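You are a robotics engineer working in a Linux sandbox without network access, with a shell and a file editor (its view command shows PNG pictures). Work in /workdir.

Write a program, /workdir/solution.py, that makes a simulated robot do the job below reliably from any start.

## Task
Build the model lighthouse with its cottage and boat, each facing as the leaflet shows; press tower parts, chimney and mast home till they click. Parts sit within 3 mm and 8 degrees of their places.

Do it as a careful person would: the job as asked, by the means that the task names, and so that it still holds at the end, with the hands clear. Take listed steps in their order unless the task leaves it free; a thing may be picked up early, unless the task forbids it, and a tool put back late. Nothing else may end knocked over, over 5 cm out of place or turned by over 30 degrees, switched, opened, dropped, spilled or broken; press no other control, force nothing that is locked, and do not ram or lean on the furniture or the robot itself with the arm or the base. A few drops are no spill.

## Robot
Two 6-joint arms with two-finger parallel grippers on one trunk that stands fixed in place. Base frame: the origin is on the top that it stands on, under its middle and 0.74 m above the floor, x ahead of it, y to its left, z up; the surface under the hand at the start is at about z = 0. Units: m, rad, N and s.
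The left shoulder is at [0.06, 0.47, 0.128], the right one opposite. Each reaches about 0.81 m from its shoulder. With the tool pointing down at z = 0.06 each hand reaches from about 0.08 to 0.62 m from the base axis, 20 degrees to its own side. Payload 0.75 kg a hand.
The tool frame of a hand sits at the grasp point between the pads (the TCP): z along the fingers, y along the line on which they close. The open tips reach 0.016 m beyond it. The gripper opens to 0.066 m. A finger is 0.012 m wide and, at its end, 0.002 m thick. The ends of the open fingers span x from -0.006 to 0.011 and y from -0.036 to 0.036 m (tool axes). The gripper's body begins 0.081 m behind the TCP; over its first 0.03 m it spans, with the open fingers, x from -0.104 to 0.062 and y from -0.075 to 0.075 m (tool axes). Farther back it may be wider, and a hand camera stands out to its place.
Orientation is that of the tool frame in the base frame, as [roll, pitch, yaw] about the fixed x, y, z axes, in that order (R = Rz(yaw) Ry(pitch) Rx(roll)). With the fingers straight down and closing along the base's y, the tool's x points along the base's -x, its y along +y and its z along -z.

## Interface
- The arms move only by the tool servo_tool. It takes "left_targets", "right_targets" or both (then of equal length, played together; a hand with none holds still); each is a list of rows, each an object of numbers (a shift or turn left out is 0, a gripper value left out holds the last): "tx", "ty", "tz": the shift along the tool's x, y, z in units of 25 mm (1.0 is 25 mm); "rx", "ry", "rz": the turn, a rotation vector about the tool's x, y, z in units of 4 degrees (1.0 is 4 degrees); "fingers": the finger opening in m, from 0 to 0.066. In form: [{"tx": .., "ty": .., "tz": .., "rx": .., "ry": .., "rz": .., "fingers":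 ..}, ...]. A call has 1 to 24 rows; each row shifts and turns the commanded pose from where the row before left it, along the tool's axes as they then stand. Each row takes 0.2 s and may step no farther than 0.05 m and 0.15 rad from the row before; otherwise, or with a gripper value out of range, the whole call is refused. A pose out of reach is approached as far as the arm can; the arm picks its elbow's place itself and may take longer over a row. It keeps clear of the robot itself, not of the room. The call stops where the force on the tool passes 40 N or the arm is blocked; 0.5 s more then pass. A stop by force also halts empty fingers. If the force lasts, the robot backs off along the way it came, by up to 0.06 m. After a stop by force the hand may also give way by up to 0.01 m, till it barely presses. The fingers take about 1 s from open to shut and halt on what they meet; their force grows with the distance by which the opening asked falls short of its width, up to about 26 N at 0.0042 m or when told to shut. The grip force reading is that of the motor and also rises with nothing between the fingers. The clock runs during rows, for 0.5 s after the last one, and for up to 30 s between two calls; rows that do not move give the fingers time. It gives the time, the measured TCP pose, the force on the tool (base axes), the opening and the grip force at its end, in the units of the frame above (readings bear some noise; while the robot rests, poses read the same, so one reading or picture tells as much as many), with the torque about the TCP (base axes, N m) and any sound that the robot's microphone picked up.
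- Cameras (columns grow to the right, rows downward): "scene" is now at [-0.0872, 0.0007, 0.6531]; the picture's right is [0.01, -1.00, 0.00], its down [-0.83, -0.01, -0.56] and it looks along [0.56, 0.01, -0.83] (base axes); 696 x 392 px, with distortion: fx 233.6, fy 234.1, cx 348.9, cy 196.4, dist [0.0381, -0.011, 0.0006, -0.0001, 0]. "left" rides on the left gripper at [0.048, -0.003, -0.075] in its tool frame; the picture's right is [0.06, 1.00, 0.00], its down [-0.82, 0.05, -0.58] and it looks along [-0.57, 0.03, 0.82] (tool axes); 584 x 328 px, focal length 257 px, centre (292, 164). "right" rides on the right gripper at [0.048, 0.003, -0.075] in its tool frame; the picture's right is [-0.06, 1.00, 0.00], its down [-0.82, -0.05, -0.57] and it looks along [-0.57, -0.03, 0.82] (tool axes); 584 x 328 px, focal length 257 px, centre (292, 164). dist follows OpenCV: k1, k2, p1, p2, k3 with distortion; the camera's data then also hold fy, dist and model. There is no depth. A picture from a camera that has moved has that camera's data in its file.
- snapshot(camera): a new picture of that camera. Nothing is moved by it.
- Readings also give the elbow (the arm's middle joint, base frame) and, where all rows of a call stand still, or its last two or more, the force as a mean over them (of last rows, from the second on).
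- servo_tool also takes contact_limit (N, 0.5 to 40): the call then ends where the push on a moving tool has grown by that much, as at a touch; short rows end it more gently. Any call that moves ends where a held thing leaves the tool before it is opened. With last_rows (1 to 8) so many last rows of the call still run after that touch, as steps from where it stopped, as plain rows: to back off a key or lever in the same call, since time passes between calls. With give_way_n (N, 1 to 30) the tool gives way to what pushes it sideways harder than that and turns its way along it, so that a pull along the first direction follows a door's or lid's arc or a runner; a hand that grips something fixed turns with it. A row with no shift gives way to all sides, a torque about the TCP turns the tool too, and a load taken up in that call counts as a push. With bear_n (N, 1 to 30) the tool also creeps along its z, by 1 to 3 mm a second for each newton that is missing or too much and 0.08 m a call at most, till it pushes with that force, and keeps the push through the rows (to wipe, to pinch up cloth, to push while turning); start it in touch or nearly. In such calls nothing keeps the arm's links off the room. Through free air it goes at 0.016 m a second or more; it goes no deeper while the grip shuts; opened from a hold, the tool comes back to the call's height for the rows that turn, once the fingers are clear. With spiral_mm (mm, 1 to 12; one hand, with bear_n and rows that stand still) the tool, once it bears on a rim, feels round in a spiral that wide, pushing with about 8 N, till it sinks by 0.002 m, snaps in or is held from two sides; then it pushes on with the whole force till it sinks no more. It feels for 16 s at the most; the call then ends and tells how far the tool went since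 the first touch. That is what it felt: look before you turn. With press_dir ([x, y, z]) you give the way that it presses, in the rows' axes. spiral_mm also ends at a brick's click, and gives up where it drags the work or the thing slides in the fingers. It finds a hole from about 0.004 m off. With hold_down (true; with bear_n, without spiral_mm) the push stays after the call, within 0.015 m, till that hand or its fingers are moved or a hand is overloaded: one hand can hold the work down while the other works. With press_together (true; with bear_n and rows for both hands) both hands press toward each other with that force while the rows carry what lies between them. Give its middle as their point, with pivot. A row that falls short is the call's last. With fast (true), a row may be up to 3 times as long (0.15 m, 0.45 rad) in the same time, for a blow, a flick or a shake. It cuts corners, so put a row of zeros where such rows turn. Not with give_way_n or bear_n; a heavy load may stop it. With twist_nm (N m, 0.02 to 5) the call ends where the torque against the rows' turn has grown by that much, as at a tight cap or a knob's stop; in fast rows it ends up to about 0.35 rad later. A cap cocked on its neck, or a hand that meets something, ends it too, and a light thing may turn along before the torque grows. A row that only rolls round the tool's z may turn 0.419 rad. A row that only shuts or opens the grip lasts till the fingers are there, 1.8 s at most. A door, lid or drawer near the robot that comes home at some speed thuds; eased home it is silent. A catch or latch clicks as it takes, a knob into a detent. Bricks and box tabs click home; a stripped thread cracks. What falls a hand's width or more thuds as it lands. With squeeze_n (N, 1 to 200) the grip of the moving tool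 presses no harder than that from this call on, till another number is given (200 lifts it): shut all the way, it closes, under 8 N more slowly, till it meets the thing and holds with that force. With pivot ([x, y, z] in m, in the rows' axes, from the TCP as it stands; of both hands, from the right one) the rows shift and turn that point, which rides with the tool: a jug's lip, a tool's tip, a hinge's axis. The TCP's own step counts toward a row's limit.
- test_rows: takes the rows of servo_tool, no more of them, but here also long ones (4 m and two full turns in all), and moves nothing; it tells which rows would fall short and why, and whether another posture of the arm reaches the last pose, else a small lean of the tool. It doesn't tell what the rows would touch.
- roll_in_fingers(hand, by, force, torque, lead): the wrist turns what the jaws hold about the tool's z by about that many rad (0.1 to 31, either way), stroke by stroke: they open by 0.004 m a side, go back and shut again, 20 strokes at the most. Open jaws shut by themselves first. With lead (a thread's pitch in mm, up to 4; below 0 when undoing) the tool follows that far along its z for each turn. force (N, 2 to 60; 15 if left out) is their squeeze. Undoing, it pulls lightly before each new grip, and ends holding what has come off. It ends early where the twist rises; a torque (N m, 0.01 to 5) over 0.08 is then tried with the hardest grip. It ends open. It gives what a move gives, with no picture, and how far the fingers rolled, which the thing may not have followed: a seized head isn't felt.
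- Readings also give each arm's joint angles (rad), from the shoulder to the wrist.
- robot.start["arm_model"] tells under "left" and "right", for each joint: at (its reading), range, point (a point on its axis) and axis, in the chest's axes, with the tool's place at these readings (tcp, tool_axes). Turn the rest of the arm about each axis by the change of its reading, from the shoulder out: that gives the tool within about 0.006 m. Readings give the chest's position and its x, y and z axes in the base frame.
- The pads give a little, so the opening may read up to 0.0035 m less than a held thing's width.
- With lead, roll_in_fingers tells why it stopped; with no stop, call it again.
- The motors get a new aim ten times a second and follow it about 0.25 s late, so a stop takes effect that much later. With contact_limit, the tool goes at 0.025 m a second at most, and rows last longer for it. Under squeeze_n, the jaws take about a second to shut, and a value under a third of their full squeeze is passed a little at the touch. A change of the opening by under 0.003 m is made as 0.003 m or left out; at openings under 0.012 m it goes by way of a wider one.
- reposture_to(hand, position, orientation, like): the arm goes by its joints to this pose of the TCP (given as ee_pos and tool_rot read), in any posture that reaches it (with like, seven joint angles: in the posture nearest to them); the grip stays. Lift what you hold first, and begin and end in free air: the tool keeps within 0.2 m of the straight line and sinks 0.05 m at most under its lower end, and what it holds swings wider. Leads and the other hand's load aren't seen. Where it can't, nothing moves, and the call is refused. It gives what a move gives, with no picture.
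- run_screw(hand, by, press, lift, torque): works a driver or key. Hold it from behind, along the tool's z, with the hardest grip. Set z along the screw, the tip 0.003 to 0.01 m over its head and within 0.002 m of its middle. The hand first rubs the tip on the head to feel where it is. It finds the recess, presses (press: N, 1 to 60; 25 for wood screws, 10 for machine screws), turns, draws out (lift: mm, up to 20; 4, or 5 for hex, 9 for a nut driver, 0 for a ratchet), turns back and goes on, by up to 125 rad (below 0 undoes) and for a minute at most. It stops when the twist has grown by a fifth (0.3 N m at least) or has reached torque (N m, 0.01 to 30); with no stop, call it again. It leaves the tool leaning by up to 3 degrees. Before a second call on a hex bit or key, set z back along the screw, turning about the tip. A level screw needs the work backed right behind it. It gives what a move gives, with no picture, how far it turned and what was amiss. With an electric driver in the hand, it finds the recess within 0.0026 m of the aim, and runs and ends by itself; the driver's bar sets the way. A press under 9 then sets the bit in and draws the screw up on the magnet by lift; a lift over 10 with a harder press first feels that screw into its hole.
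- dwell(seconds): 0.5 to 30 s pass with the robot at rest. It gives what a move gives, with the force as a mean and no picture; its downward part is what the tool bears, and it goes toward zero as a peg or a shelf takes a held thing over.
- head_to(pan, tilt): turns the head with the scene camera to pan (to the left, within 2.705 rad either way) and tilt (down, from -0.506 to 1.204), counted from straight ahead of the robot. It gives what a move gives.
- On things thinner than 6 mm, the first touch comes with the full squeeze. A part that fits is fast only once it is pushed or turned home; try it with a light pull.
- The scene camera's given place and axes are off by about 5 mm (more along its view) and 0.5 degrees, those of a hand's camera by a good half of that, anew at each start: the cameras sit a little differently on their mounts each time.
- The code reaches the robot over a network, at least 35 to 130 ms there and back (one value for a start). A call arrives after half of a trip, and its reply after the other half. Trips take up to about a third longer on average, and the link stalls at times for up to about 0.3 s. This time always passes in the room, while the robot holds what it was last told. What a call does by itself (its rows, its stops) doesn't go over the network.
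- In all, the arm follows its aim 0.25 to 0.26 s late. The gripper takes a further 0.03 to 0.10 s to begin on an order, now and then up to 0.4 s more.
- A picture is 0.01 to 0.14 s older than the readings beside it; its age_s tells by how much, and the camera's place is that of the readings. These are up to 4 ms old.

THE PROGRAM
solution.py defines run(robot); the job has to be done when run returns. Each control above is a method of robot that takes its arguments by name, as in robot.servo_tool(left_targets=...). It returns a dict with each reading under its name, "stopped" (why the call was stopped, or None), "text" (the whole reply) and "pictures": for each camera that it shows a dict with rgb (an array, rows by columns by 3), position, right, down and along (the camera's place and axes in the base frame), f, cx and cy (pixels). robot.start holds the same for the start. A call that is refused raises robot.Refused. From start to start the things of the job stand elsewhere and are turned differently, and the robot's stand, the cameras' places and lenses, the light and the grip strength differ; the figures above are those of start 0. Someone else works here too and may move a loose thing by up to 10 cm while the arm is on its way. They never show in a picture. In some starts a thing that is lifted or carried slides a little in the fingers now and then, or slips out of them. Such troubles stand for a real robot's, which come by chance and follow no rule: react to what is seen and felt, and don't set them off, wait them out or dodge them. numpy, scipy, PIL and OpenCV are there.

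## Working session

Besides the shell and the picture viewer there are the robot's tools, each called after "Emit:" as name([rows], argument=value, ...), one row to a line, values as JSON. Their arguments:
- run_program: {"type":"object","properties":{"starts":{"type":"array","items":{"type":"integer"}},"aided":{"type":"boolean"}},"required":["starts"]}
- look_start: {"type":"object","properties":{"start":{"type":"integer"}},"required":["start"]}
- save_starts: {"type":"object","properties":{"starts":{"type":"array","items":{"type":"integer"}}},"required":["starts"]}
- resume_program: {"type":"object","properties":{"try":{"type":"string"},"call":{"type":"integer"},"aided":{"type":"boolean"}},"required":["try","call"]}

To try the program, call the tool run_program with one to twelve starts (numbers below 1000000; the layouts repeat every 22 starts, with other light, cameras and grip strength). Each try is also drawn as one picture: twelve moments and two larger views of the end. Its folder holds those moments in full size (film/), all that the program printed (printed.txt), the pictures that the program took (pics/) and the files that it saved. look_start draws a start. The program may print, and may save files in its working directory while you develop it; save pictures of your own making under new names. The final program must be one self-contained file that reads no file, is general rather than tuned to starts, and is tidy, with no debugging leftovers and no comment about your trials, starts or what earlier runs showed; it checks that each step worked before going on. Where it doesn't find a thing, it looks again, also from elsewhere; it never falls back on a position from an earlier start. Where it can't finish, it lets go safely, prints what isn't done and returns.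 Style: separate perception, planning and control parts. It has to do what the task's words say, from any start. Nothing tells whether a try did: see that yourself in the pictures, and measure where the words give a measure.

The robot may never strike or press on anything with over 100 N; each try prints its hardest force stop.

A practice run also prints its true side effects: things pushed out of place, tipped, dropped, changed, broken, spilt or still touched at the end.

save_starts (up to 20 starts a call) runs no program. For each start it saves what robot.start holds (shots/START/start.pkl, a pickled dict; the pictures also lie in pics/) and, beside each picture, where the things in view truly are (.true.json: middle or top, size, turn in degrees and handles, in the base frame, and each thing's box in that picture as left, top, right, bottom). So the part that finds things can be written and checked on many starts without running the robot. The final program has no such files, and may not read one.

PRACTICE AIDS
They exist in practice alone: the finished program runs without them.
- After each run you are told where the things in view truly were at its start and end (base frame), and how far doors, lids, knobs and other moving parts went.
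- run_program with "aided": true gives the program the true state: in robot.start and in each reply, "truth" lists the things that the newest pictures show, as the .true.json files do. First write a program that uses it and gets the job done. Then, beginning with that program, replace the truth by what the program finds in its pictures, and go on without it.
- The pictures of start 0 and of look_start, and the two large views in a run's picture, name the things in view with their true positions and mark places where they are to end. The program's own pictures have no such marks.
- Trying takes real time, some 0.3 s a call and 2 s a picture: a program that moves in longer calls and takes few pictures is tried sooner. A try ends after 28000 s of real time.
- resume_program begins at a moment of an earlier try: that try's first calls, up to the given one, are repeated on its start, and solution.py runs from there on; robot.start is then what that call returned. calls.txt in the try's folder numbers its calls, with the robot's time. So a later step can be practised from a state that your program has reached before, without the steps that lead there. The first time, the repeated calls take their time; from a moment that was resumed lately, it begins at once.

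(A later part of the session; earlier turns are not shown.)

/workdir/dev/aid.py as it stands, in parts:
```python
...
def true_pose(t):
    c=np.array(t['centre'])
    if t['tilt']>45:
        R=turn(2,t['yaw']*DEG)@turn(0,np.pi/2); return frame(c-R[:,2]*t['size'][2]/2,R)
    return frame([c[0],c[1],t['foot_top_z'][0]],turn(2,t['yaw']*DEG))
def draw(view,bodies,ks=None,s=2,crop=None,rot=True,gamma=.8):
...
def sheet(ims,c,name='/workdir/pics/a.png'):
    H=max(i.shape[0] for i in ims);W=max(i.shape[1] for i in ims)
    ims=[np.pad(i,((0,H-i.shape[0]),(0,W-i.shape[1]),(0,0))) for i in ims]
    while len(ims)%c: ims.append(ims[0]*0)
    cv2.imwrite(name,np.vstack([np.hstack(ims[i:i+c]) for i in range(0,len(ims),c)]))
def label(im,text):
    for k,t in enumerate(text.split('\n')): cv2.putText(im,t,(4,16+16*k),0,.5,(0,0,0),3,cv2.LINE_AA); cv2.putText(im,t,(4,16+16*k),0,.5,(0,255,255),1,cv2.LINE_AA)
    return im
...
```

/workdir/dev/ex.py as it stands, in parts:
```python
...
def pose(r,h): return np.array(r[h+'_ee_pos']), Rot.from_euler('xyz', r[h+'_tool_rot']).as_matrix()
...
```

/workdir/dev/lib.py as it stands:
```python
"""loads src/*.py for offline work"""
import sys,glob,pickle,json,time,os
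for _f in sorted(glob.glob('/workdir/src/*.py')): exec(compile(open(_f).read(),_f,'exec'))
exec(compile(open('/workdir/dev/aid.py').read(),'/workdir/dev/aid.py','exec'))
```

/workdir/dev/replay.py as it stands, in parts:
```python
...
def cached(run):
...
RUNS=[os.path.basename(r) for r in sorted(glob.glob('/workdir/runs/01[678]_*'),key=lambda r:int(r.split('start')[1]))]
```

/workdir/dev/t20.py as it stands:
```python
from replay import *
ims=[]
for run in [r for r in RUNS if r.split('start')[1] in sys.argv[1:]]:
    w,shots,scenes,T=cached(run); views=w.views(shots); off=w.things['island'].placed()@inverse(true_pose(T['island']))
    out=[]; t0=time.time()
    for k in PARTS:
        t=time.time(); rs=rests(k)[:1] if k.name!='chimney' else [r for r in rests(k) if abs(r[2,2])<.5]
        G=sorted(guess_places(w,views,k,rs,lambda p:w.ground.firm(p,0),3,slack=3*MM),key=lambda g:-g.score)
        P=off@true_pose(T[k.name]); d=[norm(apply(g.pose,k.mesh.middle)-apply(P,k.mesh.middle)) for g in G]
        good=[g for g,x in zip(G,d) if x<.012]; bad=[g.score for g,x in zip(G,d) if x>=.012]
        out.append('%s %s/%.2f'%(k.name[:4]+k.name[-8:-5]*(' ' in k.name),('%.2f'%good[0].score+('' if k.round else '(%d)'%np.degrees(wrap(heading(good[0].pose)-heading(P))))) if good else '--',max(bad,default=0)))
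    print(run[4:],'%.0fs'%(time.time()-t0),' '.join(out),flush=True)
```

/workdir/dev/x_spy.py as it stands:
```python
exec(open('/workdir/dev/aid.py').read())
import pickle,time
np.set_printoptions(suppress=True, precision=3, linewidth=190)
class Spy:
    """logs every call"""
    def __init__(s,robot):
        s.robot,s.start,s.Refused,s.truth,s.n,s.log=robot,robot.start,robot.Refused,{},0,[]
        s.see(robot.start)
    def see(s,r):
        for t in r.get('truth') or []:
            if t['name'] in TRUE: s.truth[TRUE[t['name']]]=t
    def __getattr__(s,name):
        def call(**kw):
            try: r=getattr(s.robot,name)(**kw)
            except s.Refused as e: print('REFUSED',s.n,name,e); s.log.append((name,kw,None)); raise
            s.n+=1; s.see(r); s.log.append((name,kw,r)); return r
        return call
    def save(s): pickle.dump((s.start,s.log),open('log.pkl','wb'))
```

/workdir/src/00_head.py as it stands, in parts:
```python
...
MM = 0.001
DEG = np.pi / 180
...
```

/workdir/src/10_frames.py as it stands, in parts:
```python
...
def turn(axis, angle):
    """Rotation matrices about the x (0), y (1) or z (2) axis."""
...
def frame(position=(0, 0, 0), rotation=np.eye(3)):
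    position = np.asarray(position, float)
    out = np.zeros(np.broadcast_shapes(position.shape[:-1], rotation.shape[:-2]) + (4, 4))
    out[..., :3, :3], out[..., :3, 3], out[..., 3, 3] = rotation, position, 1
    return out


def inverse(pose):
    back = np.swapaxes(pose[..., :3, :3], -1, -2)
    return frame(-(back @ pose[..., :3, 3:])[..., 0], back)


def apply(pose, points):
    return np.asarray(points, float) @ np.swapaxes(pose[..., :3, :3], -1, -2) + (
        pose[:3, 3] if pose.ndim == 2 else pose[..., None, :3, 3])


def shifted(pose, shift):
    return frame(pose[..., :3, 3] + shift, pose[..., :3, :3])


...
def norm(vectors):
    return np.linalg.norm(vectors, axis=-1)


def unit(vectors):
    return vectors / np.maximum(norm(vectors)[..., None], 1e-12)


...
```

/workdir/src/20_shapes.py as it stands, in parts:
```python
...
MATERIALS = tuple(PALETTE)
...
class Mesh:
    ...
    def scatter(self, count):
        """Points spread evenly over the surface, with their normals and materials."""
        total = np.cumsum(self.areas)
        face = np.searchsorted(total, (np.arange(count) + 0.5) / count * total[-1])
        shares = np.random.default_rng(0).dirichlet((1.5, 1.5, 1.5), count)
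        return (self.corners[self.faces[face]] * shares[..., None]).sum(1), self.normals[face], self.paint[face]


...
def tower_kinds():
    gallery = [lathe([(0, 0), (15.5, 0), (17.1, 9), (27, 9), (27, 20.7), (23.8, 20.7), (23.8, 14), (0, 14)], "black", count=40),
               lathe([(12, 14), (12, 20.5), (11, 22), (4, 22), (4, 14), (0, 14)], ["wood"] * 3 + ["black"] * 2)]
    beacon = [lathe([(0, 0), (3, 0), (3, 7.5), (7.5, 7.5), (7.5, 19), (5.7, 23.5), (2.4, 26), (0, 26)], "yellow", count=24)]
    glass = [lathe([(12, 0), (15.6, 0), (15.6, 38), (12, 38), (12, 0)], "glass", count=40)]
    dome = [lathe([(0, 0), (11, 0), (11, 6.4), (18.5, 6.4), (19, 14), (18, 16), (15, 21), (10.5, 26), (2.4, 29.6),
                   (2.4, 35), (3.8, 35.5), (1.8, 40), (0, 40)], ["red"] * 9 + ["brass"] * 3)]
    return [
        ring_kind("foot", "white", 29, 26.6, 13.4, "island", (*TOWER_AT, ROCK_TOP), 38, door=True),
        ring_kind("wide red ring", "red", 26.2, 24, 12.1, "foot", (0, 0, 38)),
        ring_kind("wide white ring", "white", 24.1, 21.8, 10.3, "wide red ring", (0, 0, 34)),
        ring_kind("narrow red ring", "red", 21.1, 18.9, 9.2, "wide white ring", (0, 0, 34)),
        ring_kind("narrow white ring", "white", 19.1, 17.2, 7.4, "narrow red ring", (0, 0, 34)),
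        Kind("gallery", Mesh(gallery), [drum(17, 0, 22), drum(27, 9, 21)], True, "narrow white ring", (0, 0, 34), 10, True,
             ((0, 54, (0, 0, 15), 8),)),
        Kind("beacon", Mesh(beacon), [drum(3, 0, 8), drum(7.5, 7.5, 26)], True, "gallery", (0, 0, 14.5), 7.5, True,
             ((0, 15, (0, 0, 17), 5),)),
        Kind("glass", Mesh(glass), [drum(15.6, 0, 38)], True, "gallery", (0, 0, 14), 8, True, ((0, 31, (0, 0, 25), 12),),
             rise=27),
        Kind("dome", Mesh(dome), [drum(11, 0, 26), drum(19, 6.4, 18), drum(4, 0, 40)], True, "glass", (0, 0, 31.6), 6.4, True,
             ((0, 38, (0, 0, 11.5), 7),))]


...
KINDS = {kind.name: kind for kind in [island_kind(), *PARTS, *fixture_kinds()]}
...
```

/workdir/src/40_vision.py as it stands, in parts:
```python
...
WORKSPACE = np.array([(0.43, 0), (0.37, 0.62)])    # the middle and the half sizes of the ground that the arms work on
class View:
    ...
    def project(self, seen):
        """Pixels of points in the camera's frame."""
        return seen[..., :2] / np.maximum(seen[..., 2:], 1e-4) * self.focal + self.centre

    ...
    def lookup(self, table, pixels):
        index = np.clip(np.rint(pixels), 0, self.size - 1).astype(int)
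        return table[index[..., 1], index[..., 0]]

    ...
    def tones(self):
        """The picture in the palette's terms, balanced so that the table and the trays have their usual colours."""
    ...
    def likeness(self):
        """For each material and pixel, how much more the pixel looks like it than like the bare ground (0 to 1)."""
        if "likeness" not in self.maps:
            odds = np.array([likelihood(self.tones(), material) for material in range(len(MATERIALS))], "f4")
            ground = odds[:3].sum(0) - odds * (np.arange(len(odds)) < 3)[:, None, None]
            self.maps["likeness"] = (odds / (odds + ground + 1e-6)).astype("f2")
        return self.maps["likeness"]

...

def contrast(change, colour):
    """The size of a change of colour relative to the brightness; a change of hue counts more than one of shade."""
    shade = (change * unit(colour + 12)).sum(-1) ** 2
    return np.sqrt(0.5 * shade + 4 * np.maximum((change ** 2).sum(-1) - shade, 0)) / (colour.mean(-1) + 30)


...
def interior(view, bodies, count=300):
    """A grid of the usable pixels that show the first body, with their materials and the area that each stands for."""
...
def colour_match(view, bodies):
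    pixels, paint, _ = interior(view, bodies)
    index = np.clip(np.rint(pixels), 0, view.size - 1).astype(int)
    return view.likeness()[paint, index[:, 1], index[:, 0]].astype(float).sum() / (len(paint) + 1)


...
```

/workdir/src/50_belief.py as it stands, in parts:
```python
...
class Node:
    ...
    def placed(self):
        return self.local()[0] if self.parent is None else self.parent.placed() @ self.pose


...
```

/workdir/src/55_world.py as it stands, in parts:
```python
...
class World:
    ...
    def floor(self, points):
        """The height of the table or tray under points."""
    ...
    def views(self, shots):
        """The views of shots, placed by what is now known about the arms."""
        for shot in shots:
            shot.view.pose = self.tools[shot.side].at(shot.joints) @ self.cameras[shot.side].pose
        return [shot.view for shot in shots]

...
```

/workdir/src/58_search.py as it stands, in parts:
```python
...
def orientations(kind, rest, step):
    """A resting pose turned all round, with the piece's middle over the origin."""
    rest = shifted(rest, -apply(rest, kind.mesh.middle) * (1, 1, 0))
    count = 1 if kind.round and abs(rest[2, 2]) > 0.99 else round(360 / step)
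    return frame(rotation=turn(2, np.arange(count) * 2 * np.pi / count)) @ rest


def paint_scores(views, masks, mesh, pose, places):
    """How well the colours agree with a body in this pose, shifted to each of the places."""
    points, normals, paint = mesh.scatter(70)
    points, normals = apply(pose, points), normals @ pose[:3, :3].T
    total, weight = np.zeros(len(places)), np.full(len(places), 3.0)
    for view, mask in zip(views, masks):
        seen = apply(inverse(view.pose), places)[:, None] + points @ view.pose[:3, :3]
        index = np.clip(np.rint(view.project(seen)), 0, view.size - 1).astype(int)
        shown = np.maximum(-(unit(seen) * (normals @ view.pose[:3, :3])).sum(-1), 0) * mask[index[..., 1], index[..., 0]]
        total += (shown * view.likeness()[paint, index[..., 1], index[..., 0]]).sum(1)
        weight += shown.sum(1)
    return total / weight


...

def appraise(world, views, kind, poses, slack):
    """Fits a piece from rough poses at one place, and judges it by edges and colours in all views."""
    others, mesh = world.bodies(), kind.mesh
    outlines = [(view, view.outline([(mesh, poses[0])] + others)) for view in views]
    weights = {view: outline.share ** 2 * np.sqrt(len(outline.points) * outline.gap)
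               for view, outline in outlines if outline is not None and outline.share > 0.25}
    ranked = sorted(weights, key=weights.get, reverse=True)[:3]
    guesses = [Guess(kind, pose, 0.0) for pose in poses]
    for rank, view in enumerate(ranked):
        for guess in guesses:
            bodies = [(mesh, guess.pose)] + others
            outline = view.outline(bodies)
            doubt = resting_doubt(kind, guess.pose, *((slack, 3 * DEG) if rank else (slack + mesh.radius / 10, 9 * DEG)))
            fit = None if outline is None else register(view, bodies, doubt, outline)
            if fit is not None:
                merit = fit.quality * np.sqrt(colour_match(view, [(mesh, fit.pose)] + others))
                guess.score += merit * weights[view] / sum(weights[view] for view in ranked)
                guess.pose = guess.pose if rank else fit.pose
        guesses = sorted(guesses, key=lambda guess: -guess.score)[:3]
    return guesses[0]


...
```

```bash
cd /workdir/dev && cat > t21.py <<'E'
from replay import *
ims=[]
for a in sys.argv[1:]:
    n,k=a.split(':'); run=[r for r in RUNS if r.split('start')[1]==n][0]
    w,shots,scenes,T=cached(run); v=w.views(shots)[int(k)]; L=v.likeness().astype('f4')
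    ims+=[draw(v,[],s=.9,gamma=1)]
    m=np.stack([L[MATERIALS.index(x)] for x in('glass','white','black')],-1)*v.usable[...,None]*255
    ims+=[label(cv2.resize(m.astype('u1')[::-1,::-1],None,fx=.9,fy=.9),a+' B glass G white R black')]
    B=[(KINDS[n].mesh,w.things['island'].placed()@inverse(true_pose(T['island']))@true_pose(T[n])) for n in('foot','wide white ring','narrow white ring','glass','gallery','cottage')]
    for b,n in zip(B,('foot','ww','nw','glass','gall','cott')):
        px,paint,_=interior(v,[b])
        if len(px)>20: print(a,n,np.median(v.lookup(v.tones(),px[paint==np.bincount(paint).argmax()]),0).round(2),round(colour_match(v,[b]),2),end=' | ')
    print()
sheet(ims,4)
E
python3 t21.py 9:7 11:6 0:6 2:6
```

```text
9:7 foot [ 0.1  -0.14  4.8 ] 0.8 | 9:7 ww [ 0.07 -0.06  4.91] 0.88 | 9:7 nw [ 0.07 -0.06  4.95] 0.92 | 9:7 glass [-0.01 -0.01  5.01] 0.82 | 9:7 gall [-0.01  0.01  3.59] 0.87 | 
11:6 foot [ 0.1  -0.11  4.59] 0.9 | 11:6 ww [ 0.09 -0.11  4.74] 0.93 | 11:6 nw [ 0.05 -0.06  4.87] 0.85 | 11:6 glass [-0.   -0.03  4.77] 0.63 | 11:6 gall [ 0.05 -0.03  3.75] 0.77 | 11:6 cott [ 0.07 -0.09  4.64] 0.85 | 
0:6 foot [ 0.06 -0.07  4.95] 0.87 | 0:6 ww [ 0.09 -0.12  4.9 ] 0.93 | 0:6 nw [ 0.04 -0.06  5.05] 0.88 | 0:6 glass [-0.04  0.01  5.01] 0.61 | 0:6 gall [0.01 0.01 3.63] 0.75 | 0:6 cott [ 0.17 -0.2   4.32] 0.51 | 
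2:6 foot [ 0.11 -0.14  4.84] 0.77 | 2:6 ww [ 0.07 -0.07  4.97] 0.88 | 2:6 nw [ 0.07 -0.07  4.97] 0.92 | 2:6 glass [-0.   -0.02  5.05] 0.85 | 2:6 gall [-0.05  0.04  3.47] 0.89 | 
```

View /workdir/pics/a.png

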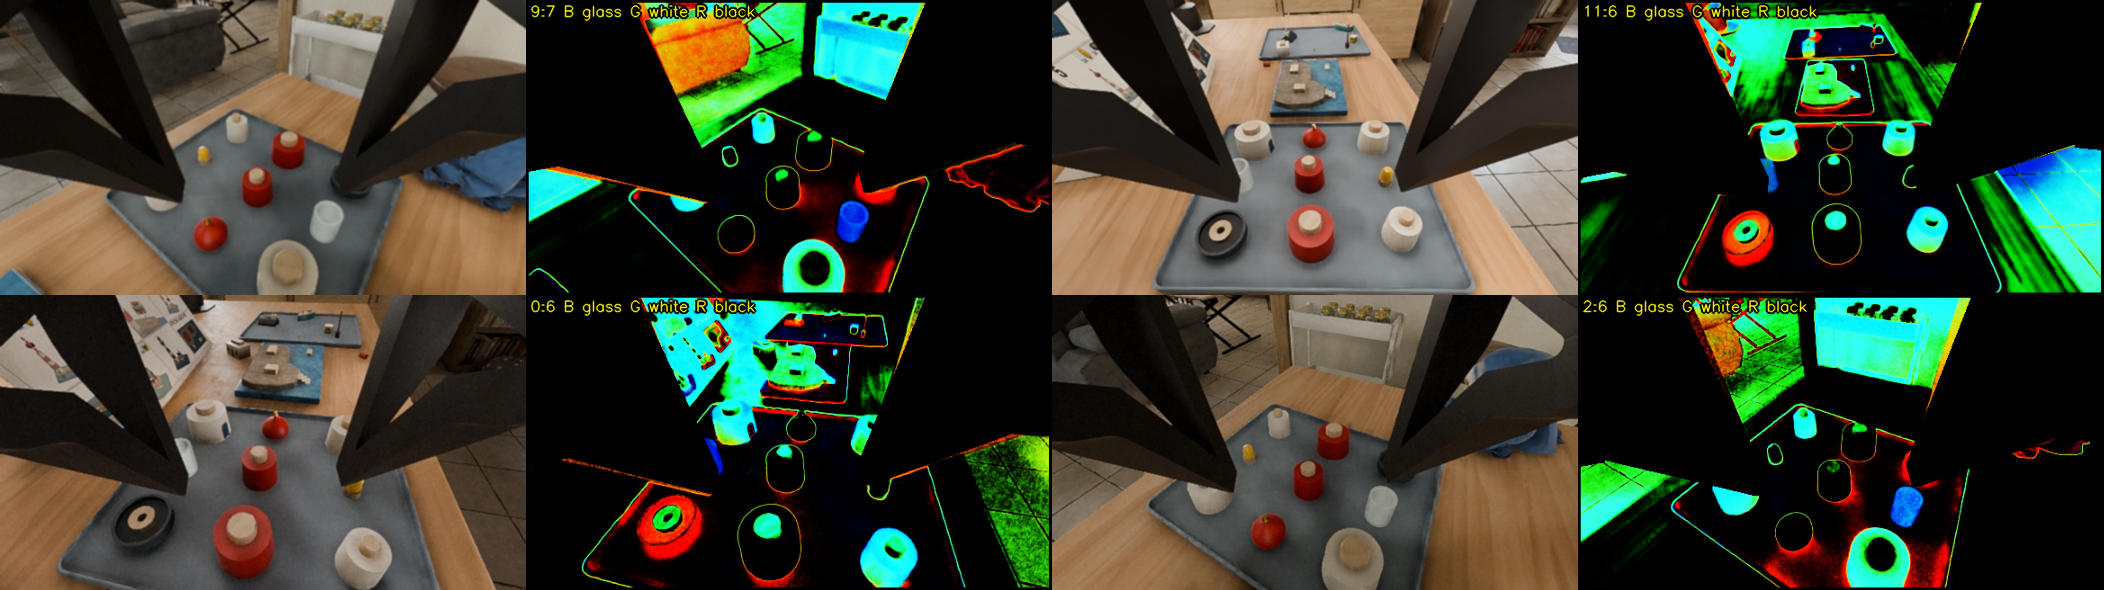

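```bash
cd /workdir && python3 - <<'E'
p='/workdir/src/58_search.py'; s=open(p).read()
a=s.index('def paint_scores('); b=s.index('def appraise(')
s=s[:a]+'''def sampled(view, mask, seen, materials):
    """For points in a camera's frame: how much they look like the materials, and how much that counts."""
    index = np.clip(np.rint(view.project(seen)), 0, view.size - 1).astype(int)
    weight = mask[index[..., 1], index[..., 0]] / np.maximum(norm(seen), 0.2) ** 2
    return view.likeness()[materials, index[..., 1], index[..., 0]], weight


def paint_scores(views, masks, mesh, pose, places):
    """How well the colours agree with a body in this pose, shifted to each of the places."""
    points, normals, paint = mesh.scatter(60)
    points, normals = apply(pose, points), normals @ pose[:3, :3].T
    total, weight = np.zeros(len(places)), np.full(len(places), 8.0)
    for view, mask in zip(views, masks):
        seen = apply(inverse(view.pose), places)[:, None] + points @ view.pose[:3, :3]
        likeness, shown = sampled(view, mask, seen, paint)
        shown *= np.maximum(-(unit(seen) * (normals @ view.pose[:3, :3])).sum(-1), 0)
        total += (shown * likeness).sum(1)
        weight += shown.sum(1)
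    return total / weight


def blob_scores(views, masks, mesh, middles):
    """How much a small body's main colour shows at these points, and how much around them."""
    main = np.bincount(mesh.paint, mesh.areas).argmax()
    ring = turn(2, np.arange(6) * 60 * DEG)[:, 0] * (1.2 * mesh.radius + 3 * MM)
    totals, weights = np.zeros((2, len(middles))), np.ones((2, len(middles)))
    for view, mask in zip(views, masks):
        seen = apply(inverse(view.pose), middles)
        likeness, shown = sampled(view, mask, seen, main)
        totals[0] += likeness * shown
        weights[0] += shown
        some = np.flatnonzero(shown)
        likeness, shown = sampled(view, mask, seen[some, None] + ring, main)
        totals[1, some] += (likeness * shown).sum(1)
        weights[1, some] += shown.sum(1)
    return totals / weights


def colour_peaks(world, views, masks, kind, poses, allowed, count):
    """The places on the ground where the colours suit a piece best, each with the turns that suit them."""
    mesh, small = kind.mesh, kind.mesh.radius < 0.05
    places = ground_grid(np.clip(mesh.radius / 8, 2.5 * MM, 20 * MM))
    places = places[allowed(places)]
    around = np.zeros(len(places))
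    if small:
        places[:, 2] = world.floor(places)
        within, around = blob_scores(views, masks, mesh, places + apply(poses[0], mesh.middle))
        order = np.argsort(around - within)[:1200]
        order = order[within[order] - around[order] > 0.1]
        places, around = places[order], around[order]
    if not len(places):
        return []
    scores, peaks = np.array([paint_scores(views, masks, mesh, pose, places) for pose in poses]) - 0.7 * around, []
    while len(peaks) < count and scores.max() > 0.15:
        near = norm(places - places[scores.max(0).argmax()]) < 0.8 * mesh.radius + 5 * MM
        local = np.where(near, scores, 0)
        best = [index for index in np.argsort(-local.max(1))[:8 if small else None] if local[index].max() > 0.75 * local.max()]
        peaks.append([shifted(poses[index], places[local[index].argmax()]) for index in best])
        scores[:, near] = 0
    return peaks


'''+s[b:]
s=s.replace("count = 1 if kind.round and abs(rest[2, 2]) > 0.99 else round(360 / step)\n    return frame(rotation=turn(2, np.arange(count) * 2 * np.pi / count)) @ rest",
"upright = abs(rest[2, 2]) > 0.99\n    angles = [0] if kind.round and upright else np.arange(0, 360 / kind.fold if upright else 360, step)\n    return frame(rotation=turn(2, np.array(angles) * DEG)) @ rest")
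open(p,'w').write(s)
p='/workdir/src/40_vision.py'; s=open(p).read()
s=s.replace('''def contrast(''','''def ground_grid(step):
    (x, y), (depth, width) = WORKSPACE
    return np.mgrid[x - depth:x + depth:step, y - width:y + width:step, 0:1].reshape(3, -1).T


def contrast(''')
open(p,'w').write(s)
E
cd dev; (python3 t20.py 0 1 2 3 4 5 > /tmp/a.txt &  python3 t20.py 6 7 8 9 10 11 > /tmp/b.txt; wait); cat /tmp/a.txt /tmp/b.txt
```

```text
start0 22s foot 0.68(-130)/0.37 widered 0.68/0.23 wideite 0.70/0.32 narrred 0.70/0.32 narrite 0.69/0.41 gall 0.49/0.29 beac 0.55/0.06 glas 0.35/0.37 dome 0.76/0.43 cott --/0.37 roof 0.70(0)/0.25 chim 0.78/0.27 boat 0.60(0)/0.30 whee 0.62(177)/0.31 mast 0.60/0.43
start1 20s foot 0.68(3)/0.35 widered 0.74/0.27 wideite 0.76/0.36 narrred 0.77/0.37 narrite --/0.43 gall 0.57/0.13 beac 0.58/0.30 glas 0.54/0.40 dome 0.74/0.46 cott 0.74(0)/0.37 roof 0.66(0)/0.30 chim 0.72/0.20 boat 0.59(0)/0.25 whee 0.67(-89)/0.33 mast 0.64/0.16
start2 21s foot 0.71(-1)/0.43 widered 0.74/0.26 wideite 0.76/0.31 narrred 0.74/0.39 narrite 0.76/0.37 gall 0.57/0.23 beac 0.66/0.57 glas 0.42/0.37 dome 0.73/0.43 cott 0.74(0)/0.38 roof 0.69(0)/0.32 chim 0.68/0.23 boat 0.64(0)/0.27 whee 0.71(0)/0.35 mast 0.64/0.15
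start3 23s foot 0.60(-137)/0.37 widered 0.61/0.23 wideite 0.74/0.31 narrred 0.63/0.35 narrite 0.74/0.39 gall 0.53/0.15 beac 0.57/0.29 glas --/0.36 dome 0.70/0.49 cott 0.70(0)/0.29 roof 0.65(0)/0.23 chim 0.71/0.27 boat 0.60(-1)/0.28 whee 0.56(-173)/0.30 mast --/0.42
start4 24s foot 0.61(-39)/0.26 widered 0.61/0.23 wideite 0.59/0.28 narrred 0.61/0.37 narrite 0.62/0.29 gall 0.38/0.32 beac 0.46/0.32 glas 0.43/0.31 dome 0.67/0.42 cott 0.69(0)/0.25 roof 0.63(0)/0.32 chim 0.68/0.33 boat 0.54(-1)/0.25 whee 0.55(179)/0.30 mast 0.53/0.48
start5 21s foot 0.64(-13)/0.31 widered 0.68/0.24 wideite 0.75/0.23 narrred 0.63/0.36 narrite 0.75/0.40 gall 0.55/0.20 beac 0.61/0.24 glas --/0.35 dome 0.72/0.41 cott --/0.28 roof 0.67(0)/0.26 chim 0.82/0.22 boat 0.67(0)/0.20 whee 0.73(90)/0.36 mast 0.57/0.03
start6 22s foot 0.61(18)/0.39 widered 0.67/0.25 wideite 0.73/0.30 narrred 0.70/0.35 narrite --/0.41 gall 0.54/0.20 beac 0.52/0.23 glas --/0.36 dome 0.69/0.46 cott 0.70(0)/0.32 roof 0.67(0)/0.31 chim 0.73/0.18 boat 0.62(0)/0.26 whee 0.69(87)/0.38 mast --/0.49
start7 20s foot 0.72(-131)/0.40 widered 0.68/0.23 wideite 0.75/0.32 narrred 0.70/0.35 narrite 0.75/0.49 gall 0.59/0.19 beac 0.54/0.44 glas 0.53/0.36 dome 0.67/0.55 cott 0.72(2)/0.37 roof 0.71(0)/0.38 chim 0.67/0.24 boat 0.65(0)/0.26 whee 0.70(0)/0.23 mast 0.64/0.13
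start8 20s foot 0.71(-2)/0.35 widered 0.72/0.28 wideite 0.84/0.33 narrred 0.75/0.38 narrite 0.73/0.40 gall 0.60/0.40 beac 0.57/0.21 glas --/0.37 dome 0.79/0.47 cott 0.79(1)/0.34 roof 0.65(8)/0.35 chim 0.85/0.25 boat 0.77(0)/0.45 whee 0.64(-89)/0.39 mast 0.68/0.20
start9 23s foot 0.64(-179)/0.35 widered 0.65/0.23 wideite 0.69/0.30 narrred 0.65/0.36 narrite 0.70/0.32 gall 0.51/0.19 beac 0.62/0.43 glas 0.43/0.35 dome 0.70/0.49 cott 0.77(0)/0.31 roof 0.63(0)/0.27 chim 0.77/0.23 boat 0.64(0)/0.25 whee 0.58(-96)/0.30 mast 0.56/0.19
start10 22s foot 0.68(-1)/0.36 widered 0.68/0.27 wideite 0.72/0.29 narrred 0.74/0.34 narrite 0.71/0.37 gall 0.48/0.19 beac 0.43/0.47 glas 0.43/0.35 dome 0.71/0.44 cott 0.67(0)/0.33 roof 0.64(0)/0.25 chim 0.71/0.17 boat 0.67(0)/0.11 whee 0.67(-89)/0.35 mast --/0.29
start11 21s foot 0.74(-173)/0.36 widered 0.66/0.23 wideite 0.79/0.34 narrred 0.67/0.34 narrite 0.67/0.39 gall 0.57/0.23 beac 0.58/0.45 glas 0.46/0.33 dome 0.74/0.46 cott 0.76(0)/0.31 roof 0.75(0)/0.35 chim 0.73/0.41 boat 0.66(0)/0.24 whee 0.60(92)/0.30 mast 0.69/0.23
```

```bash
cd /workdir && ls -la . src dev && wc -l src/*
```

```text
.:
total 136
drwxr-xr-x  8 agent agent  4096 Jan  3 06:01 .
drwxr-xr-x 22 root  root   4096 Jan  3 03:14 ..
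-rw-r--r--  1 agent agent   338 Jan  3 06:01 build.py
drwxr-xr-x  3 agent agent  4096 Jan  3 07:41 dev
drwxr-xr-x  2 agent agent  4096 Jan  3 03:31 pics
drwxr-xr-x 28 agent agent  4096 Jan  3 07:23 runs
drwxr-xr-x 28 agent agent  4096 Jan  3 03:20 shots
-rw-r--r--  1 agent agent 87532 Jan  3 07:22 solution.py
drwxr-xr-x  2 agent agent  4096 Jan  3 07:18 src
drwxr-xr-x  3 agent agent  4096 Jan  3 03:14 start0
-rw-r--r--  1 agent agent   456 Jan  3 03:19 tab.py
-rw-r--r--  1 agent agent   747 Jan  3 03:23 up.py

dev:
total 228
drwxr-xr-x 3 agent agent  4096 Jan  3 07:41 .
drwxr-xr-x 8 agent agent  4096 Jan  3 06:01 ..
drwxr-xr-x 2 agent agent  4096 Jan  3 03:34 __pycache__
-rw-r--r-- 1 agent agent  2230 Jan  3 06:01 aid.py
-rw-r--r-- 1 agent agent  3768 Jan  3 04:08 ba.py
-rw-r--r-- 1 agent agent 17336 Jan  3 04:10 cams.pkl
-rw-r--r-- 1 agent agent  4666 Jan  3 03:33 ex.py
-rw-r--r-- 1 agent agent   244 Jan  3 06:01 lib.py
-rw-r--r-- 1 agent agent  8626 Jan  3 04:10 objs.pkl
-rw-r--r-- 1 agent agent  2222 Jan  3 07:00 pal.py
-rw-r--r-- 1 agent agent  4722 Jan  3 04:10 par.json
-rw-r--r-- 1 agent agent  1107 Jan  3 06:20 plot.py
-rw-r--r-- 1 agent agent   852 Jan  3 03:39 rect.py
-rw-r--r-- 1 agent agent  2819 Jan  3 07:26 replay.py
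-rw-r--r-- 1 agent agent  9979 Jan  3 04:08 shapes.py
-rw-r--r-- 1 agent agent   575 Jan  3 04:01 t1.py
-rw-r--r-- 1 agent agent  2062 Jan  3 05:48 t10.py
-rw-r--r-- 1 agent agent  1148 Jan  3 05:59 t11.py
-rw-r--r-- 1 agent agent   837 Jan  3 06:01 t12.py
-rw-r--r-- 1 agent agent  2902 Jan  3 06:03 t13.py
-rw-r--r-- 1 agent agent   397 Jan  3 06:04 t14.py
-rw-r--r-- 1 agent agent   698 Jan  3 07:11 t15.py
-rw-r--r-- 1 agent agent  1190 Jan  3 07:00 t16.py
-rw-r--r-- 1 agent agent  1172 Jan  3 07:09 t17.py
-rw-r--r-- 1 agent agent   499 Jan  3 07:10 t18.py
-rw-r--r-- 1 agent agent   650 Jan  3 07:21 t19.py
-rw-r--r-- 1 agent agent   561 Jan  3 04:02 t2.py
-rw-r--r-- 1 agent agent   962 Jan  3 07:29 t20.py
-rw-r--r-- 1 agent agent   910 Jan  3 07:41 t21.py
-rw-r--r-- 1 agent agent  1790 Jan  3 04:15 t3.py
-rw-r--r-- 1 agent agent   516 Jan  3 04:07 t4.py
-rw-r--r-- 1 agent agent   803 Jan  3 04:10 t5.py
-rw-r--r-- 1 agent agent   848 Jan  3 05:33 t6.py
-rw-r--r-- 1 agent agent   625 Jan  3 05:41 t7.py
-rw-r--r-- 1 agent agent   952 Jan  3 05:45 t8.py
-rw-r--r-- 1 agent agent   450 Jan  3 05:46 t8b.py
-rw-r--r-- 1 agent agent   397 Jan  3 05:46 t9.py
-rw-r--r-- 1 agent agent  8275 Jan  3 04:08 tk.py
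-rw-r--r-- 1 agent agent  1734 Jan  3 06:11 x1.py
-rw-r--r-- 1 agent agent   790 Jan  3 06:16 x2.py
-rw-r--r-- 1 agent agent  1599 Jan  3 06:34 x3.py
-rw-r--r-- 1 agent agent   608 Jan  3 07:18 x4.py
-rw-r--r-- 1 agent agent  4839 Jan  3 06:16 x_common.py
-rw-r--r-- 1 agent agent   777 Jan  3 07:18 x_spy.py

src:
total 124
drwxr-xr-x 2 agent agent  4096 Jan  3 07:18 .
drwxr-xr-x 8 agent agent  4096 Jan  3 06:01 ..
-rw-r--r-- 1 agent agent   850 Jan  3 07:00 00_head.py
-rw-r--r-- 1 agent agent  2372 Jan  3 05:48 10_frames.py
-rw-r--r-- 1 agent agent 17015 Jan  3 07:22 20_shapes.py
-rw-r--r-- 1 agent agent  3166 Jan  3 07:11 30_kin.py
-rw-r--r-- 1 agent agent 17050 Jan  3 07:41 40_vision.py
-rw-r--r-- 1 agent agent  5851 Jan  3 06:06 50_belief.py
-rw-r--r-- 1 agent agent  7627 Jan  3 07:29 55_world.py
-rw-r--r-- 1 agent agent  6589 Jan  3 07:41 58_search.py
-rw-r--r-- 1 agent agent  8626 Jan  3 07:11 60_room.py
-rw-r--r-- 1 agent agent  8634 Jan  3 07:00 64_holds.py
-rw-r--r-- 1 agent agent  5364 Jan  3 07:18 70_arm.py
-rw-r--r-- 1 agent agent  4688 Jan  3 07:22 80_scout.py
   25 src/00_head.py
   74 src/10_frames.py
  286 src/20_shapes.py
   67 src/30_kin.py
  309 src/40_vision.py
  136 src/50_belief.py
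  156 src/55_world.py
  127 src/58_search.py
  169 src/60_room.py
  171 src/64_holds.py
  109 src/70_arm.py
   97 src/80_scout.py
 1726 total
```

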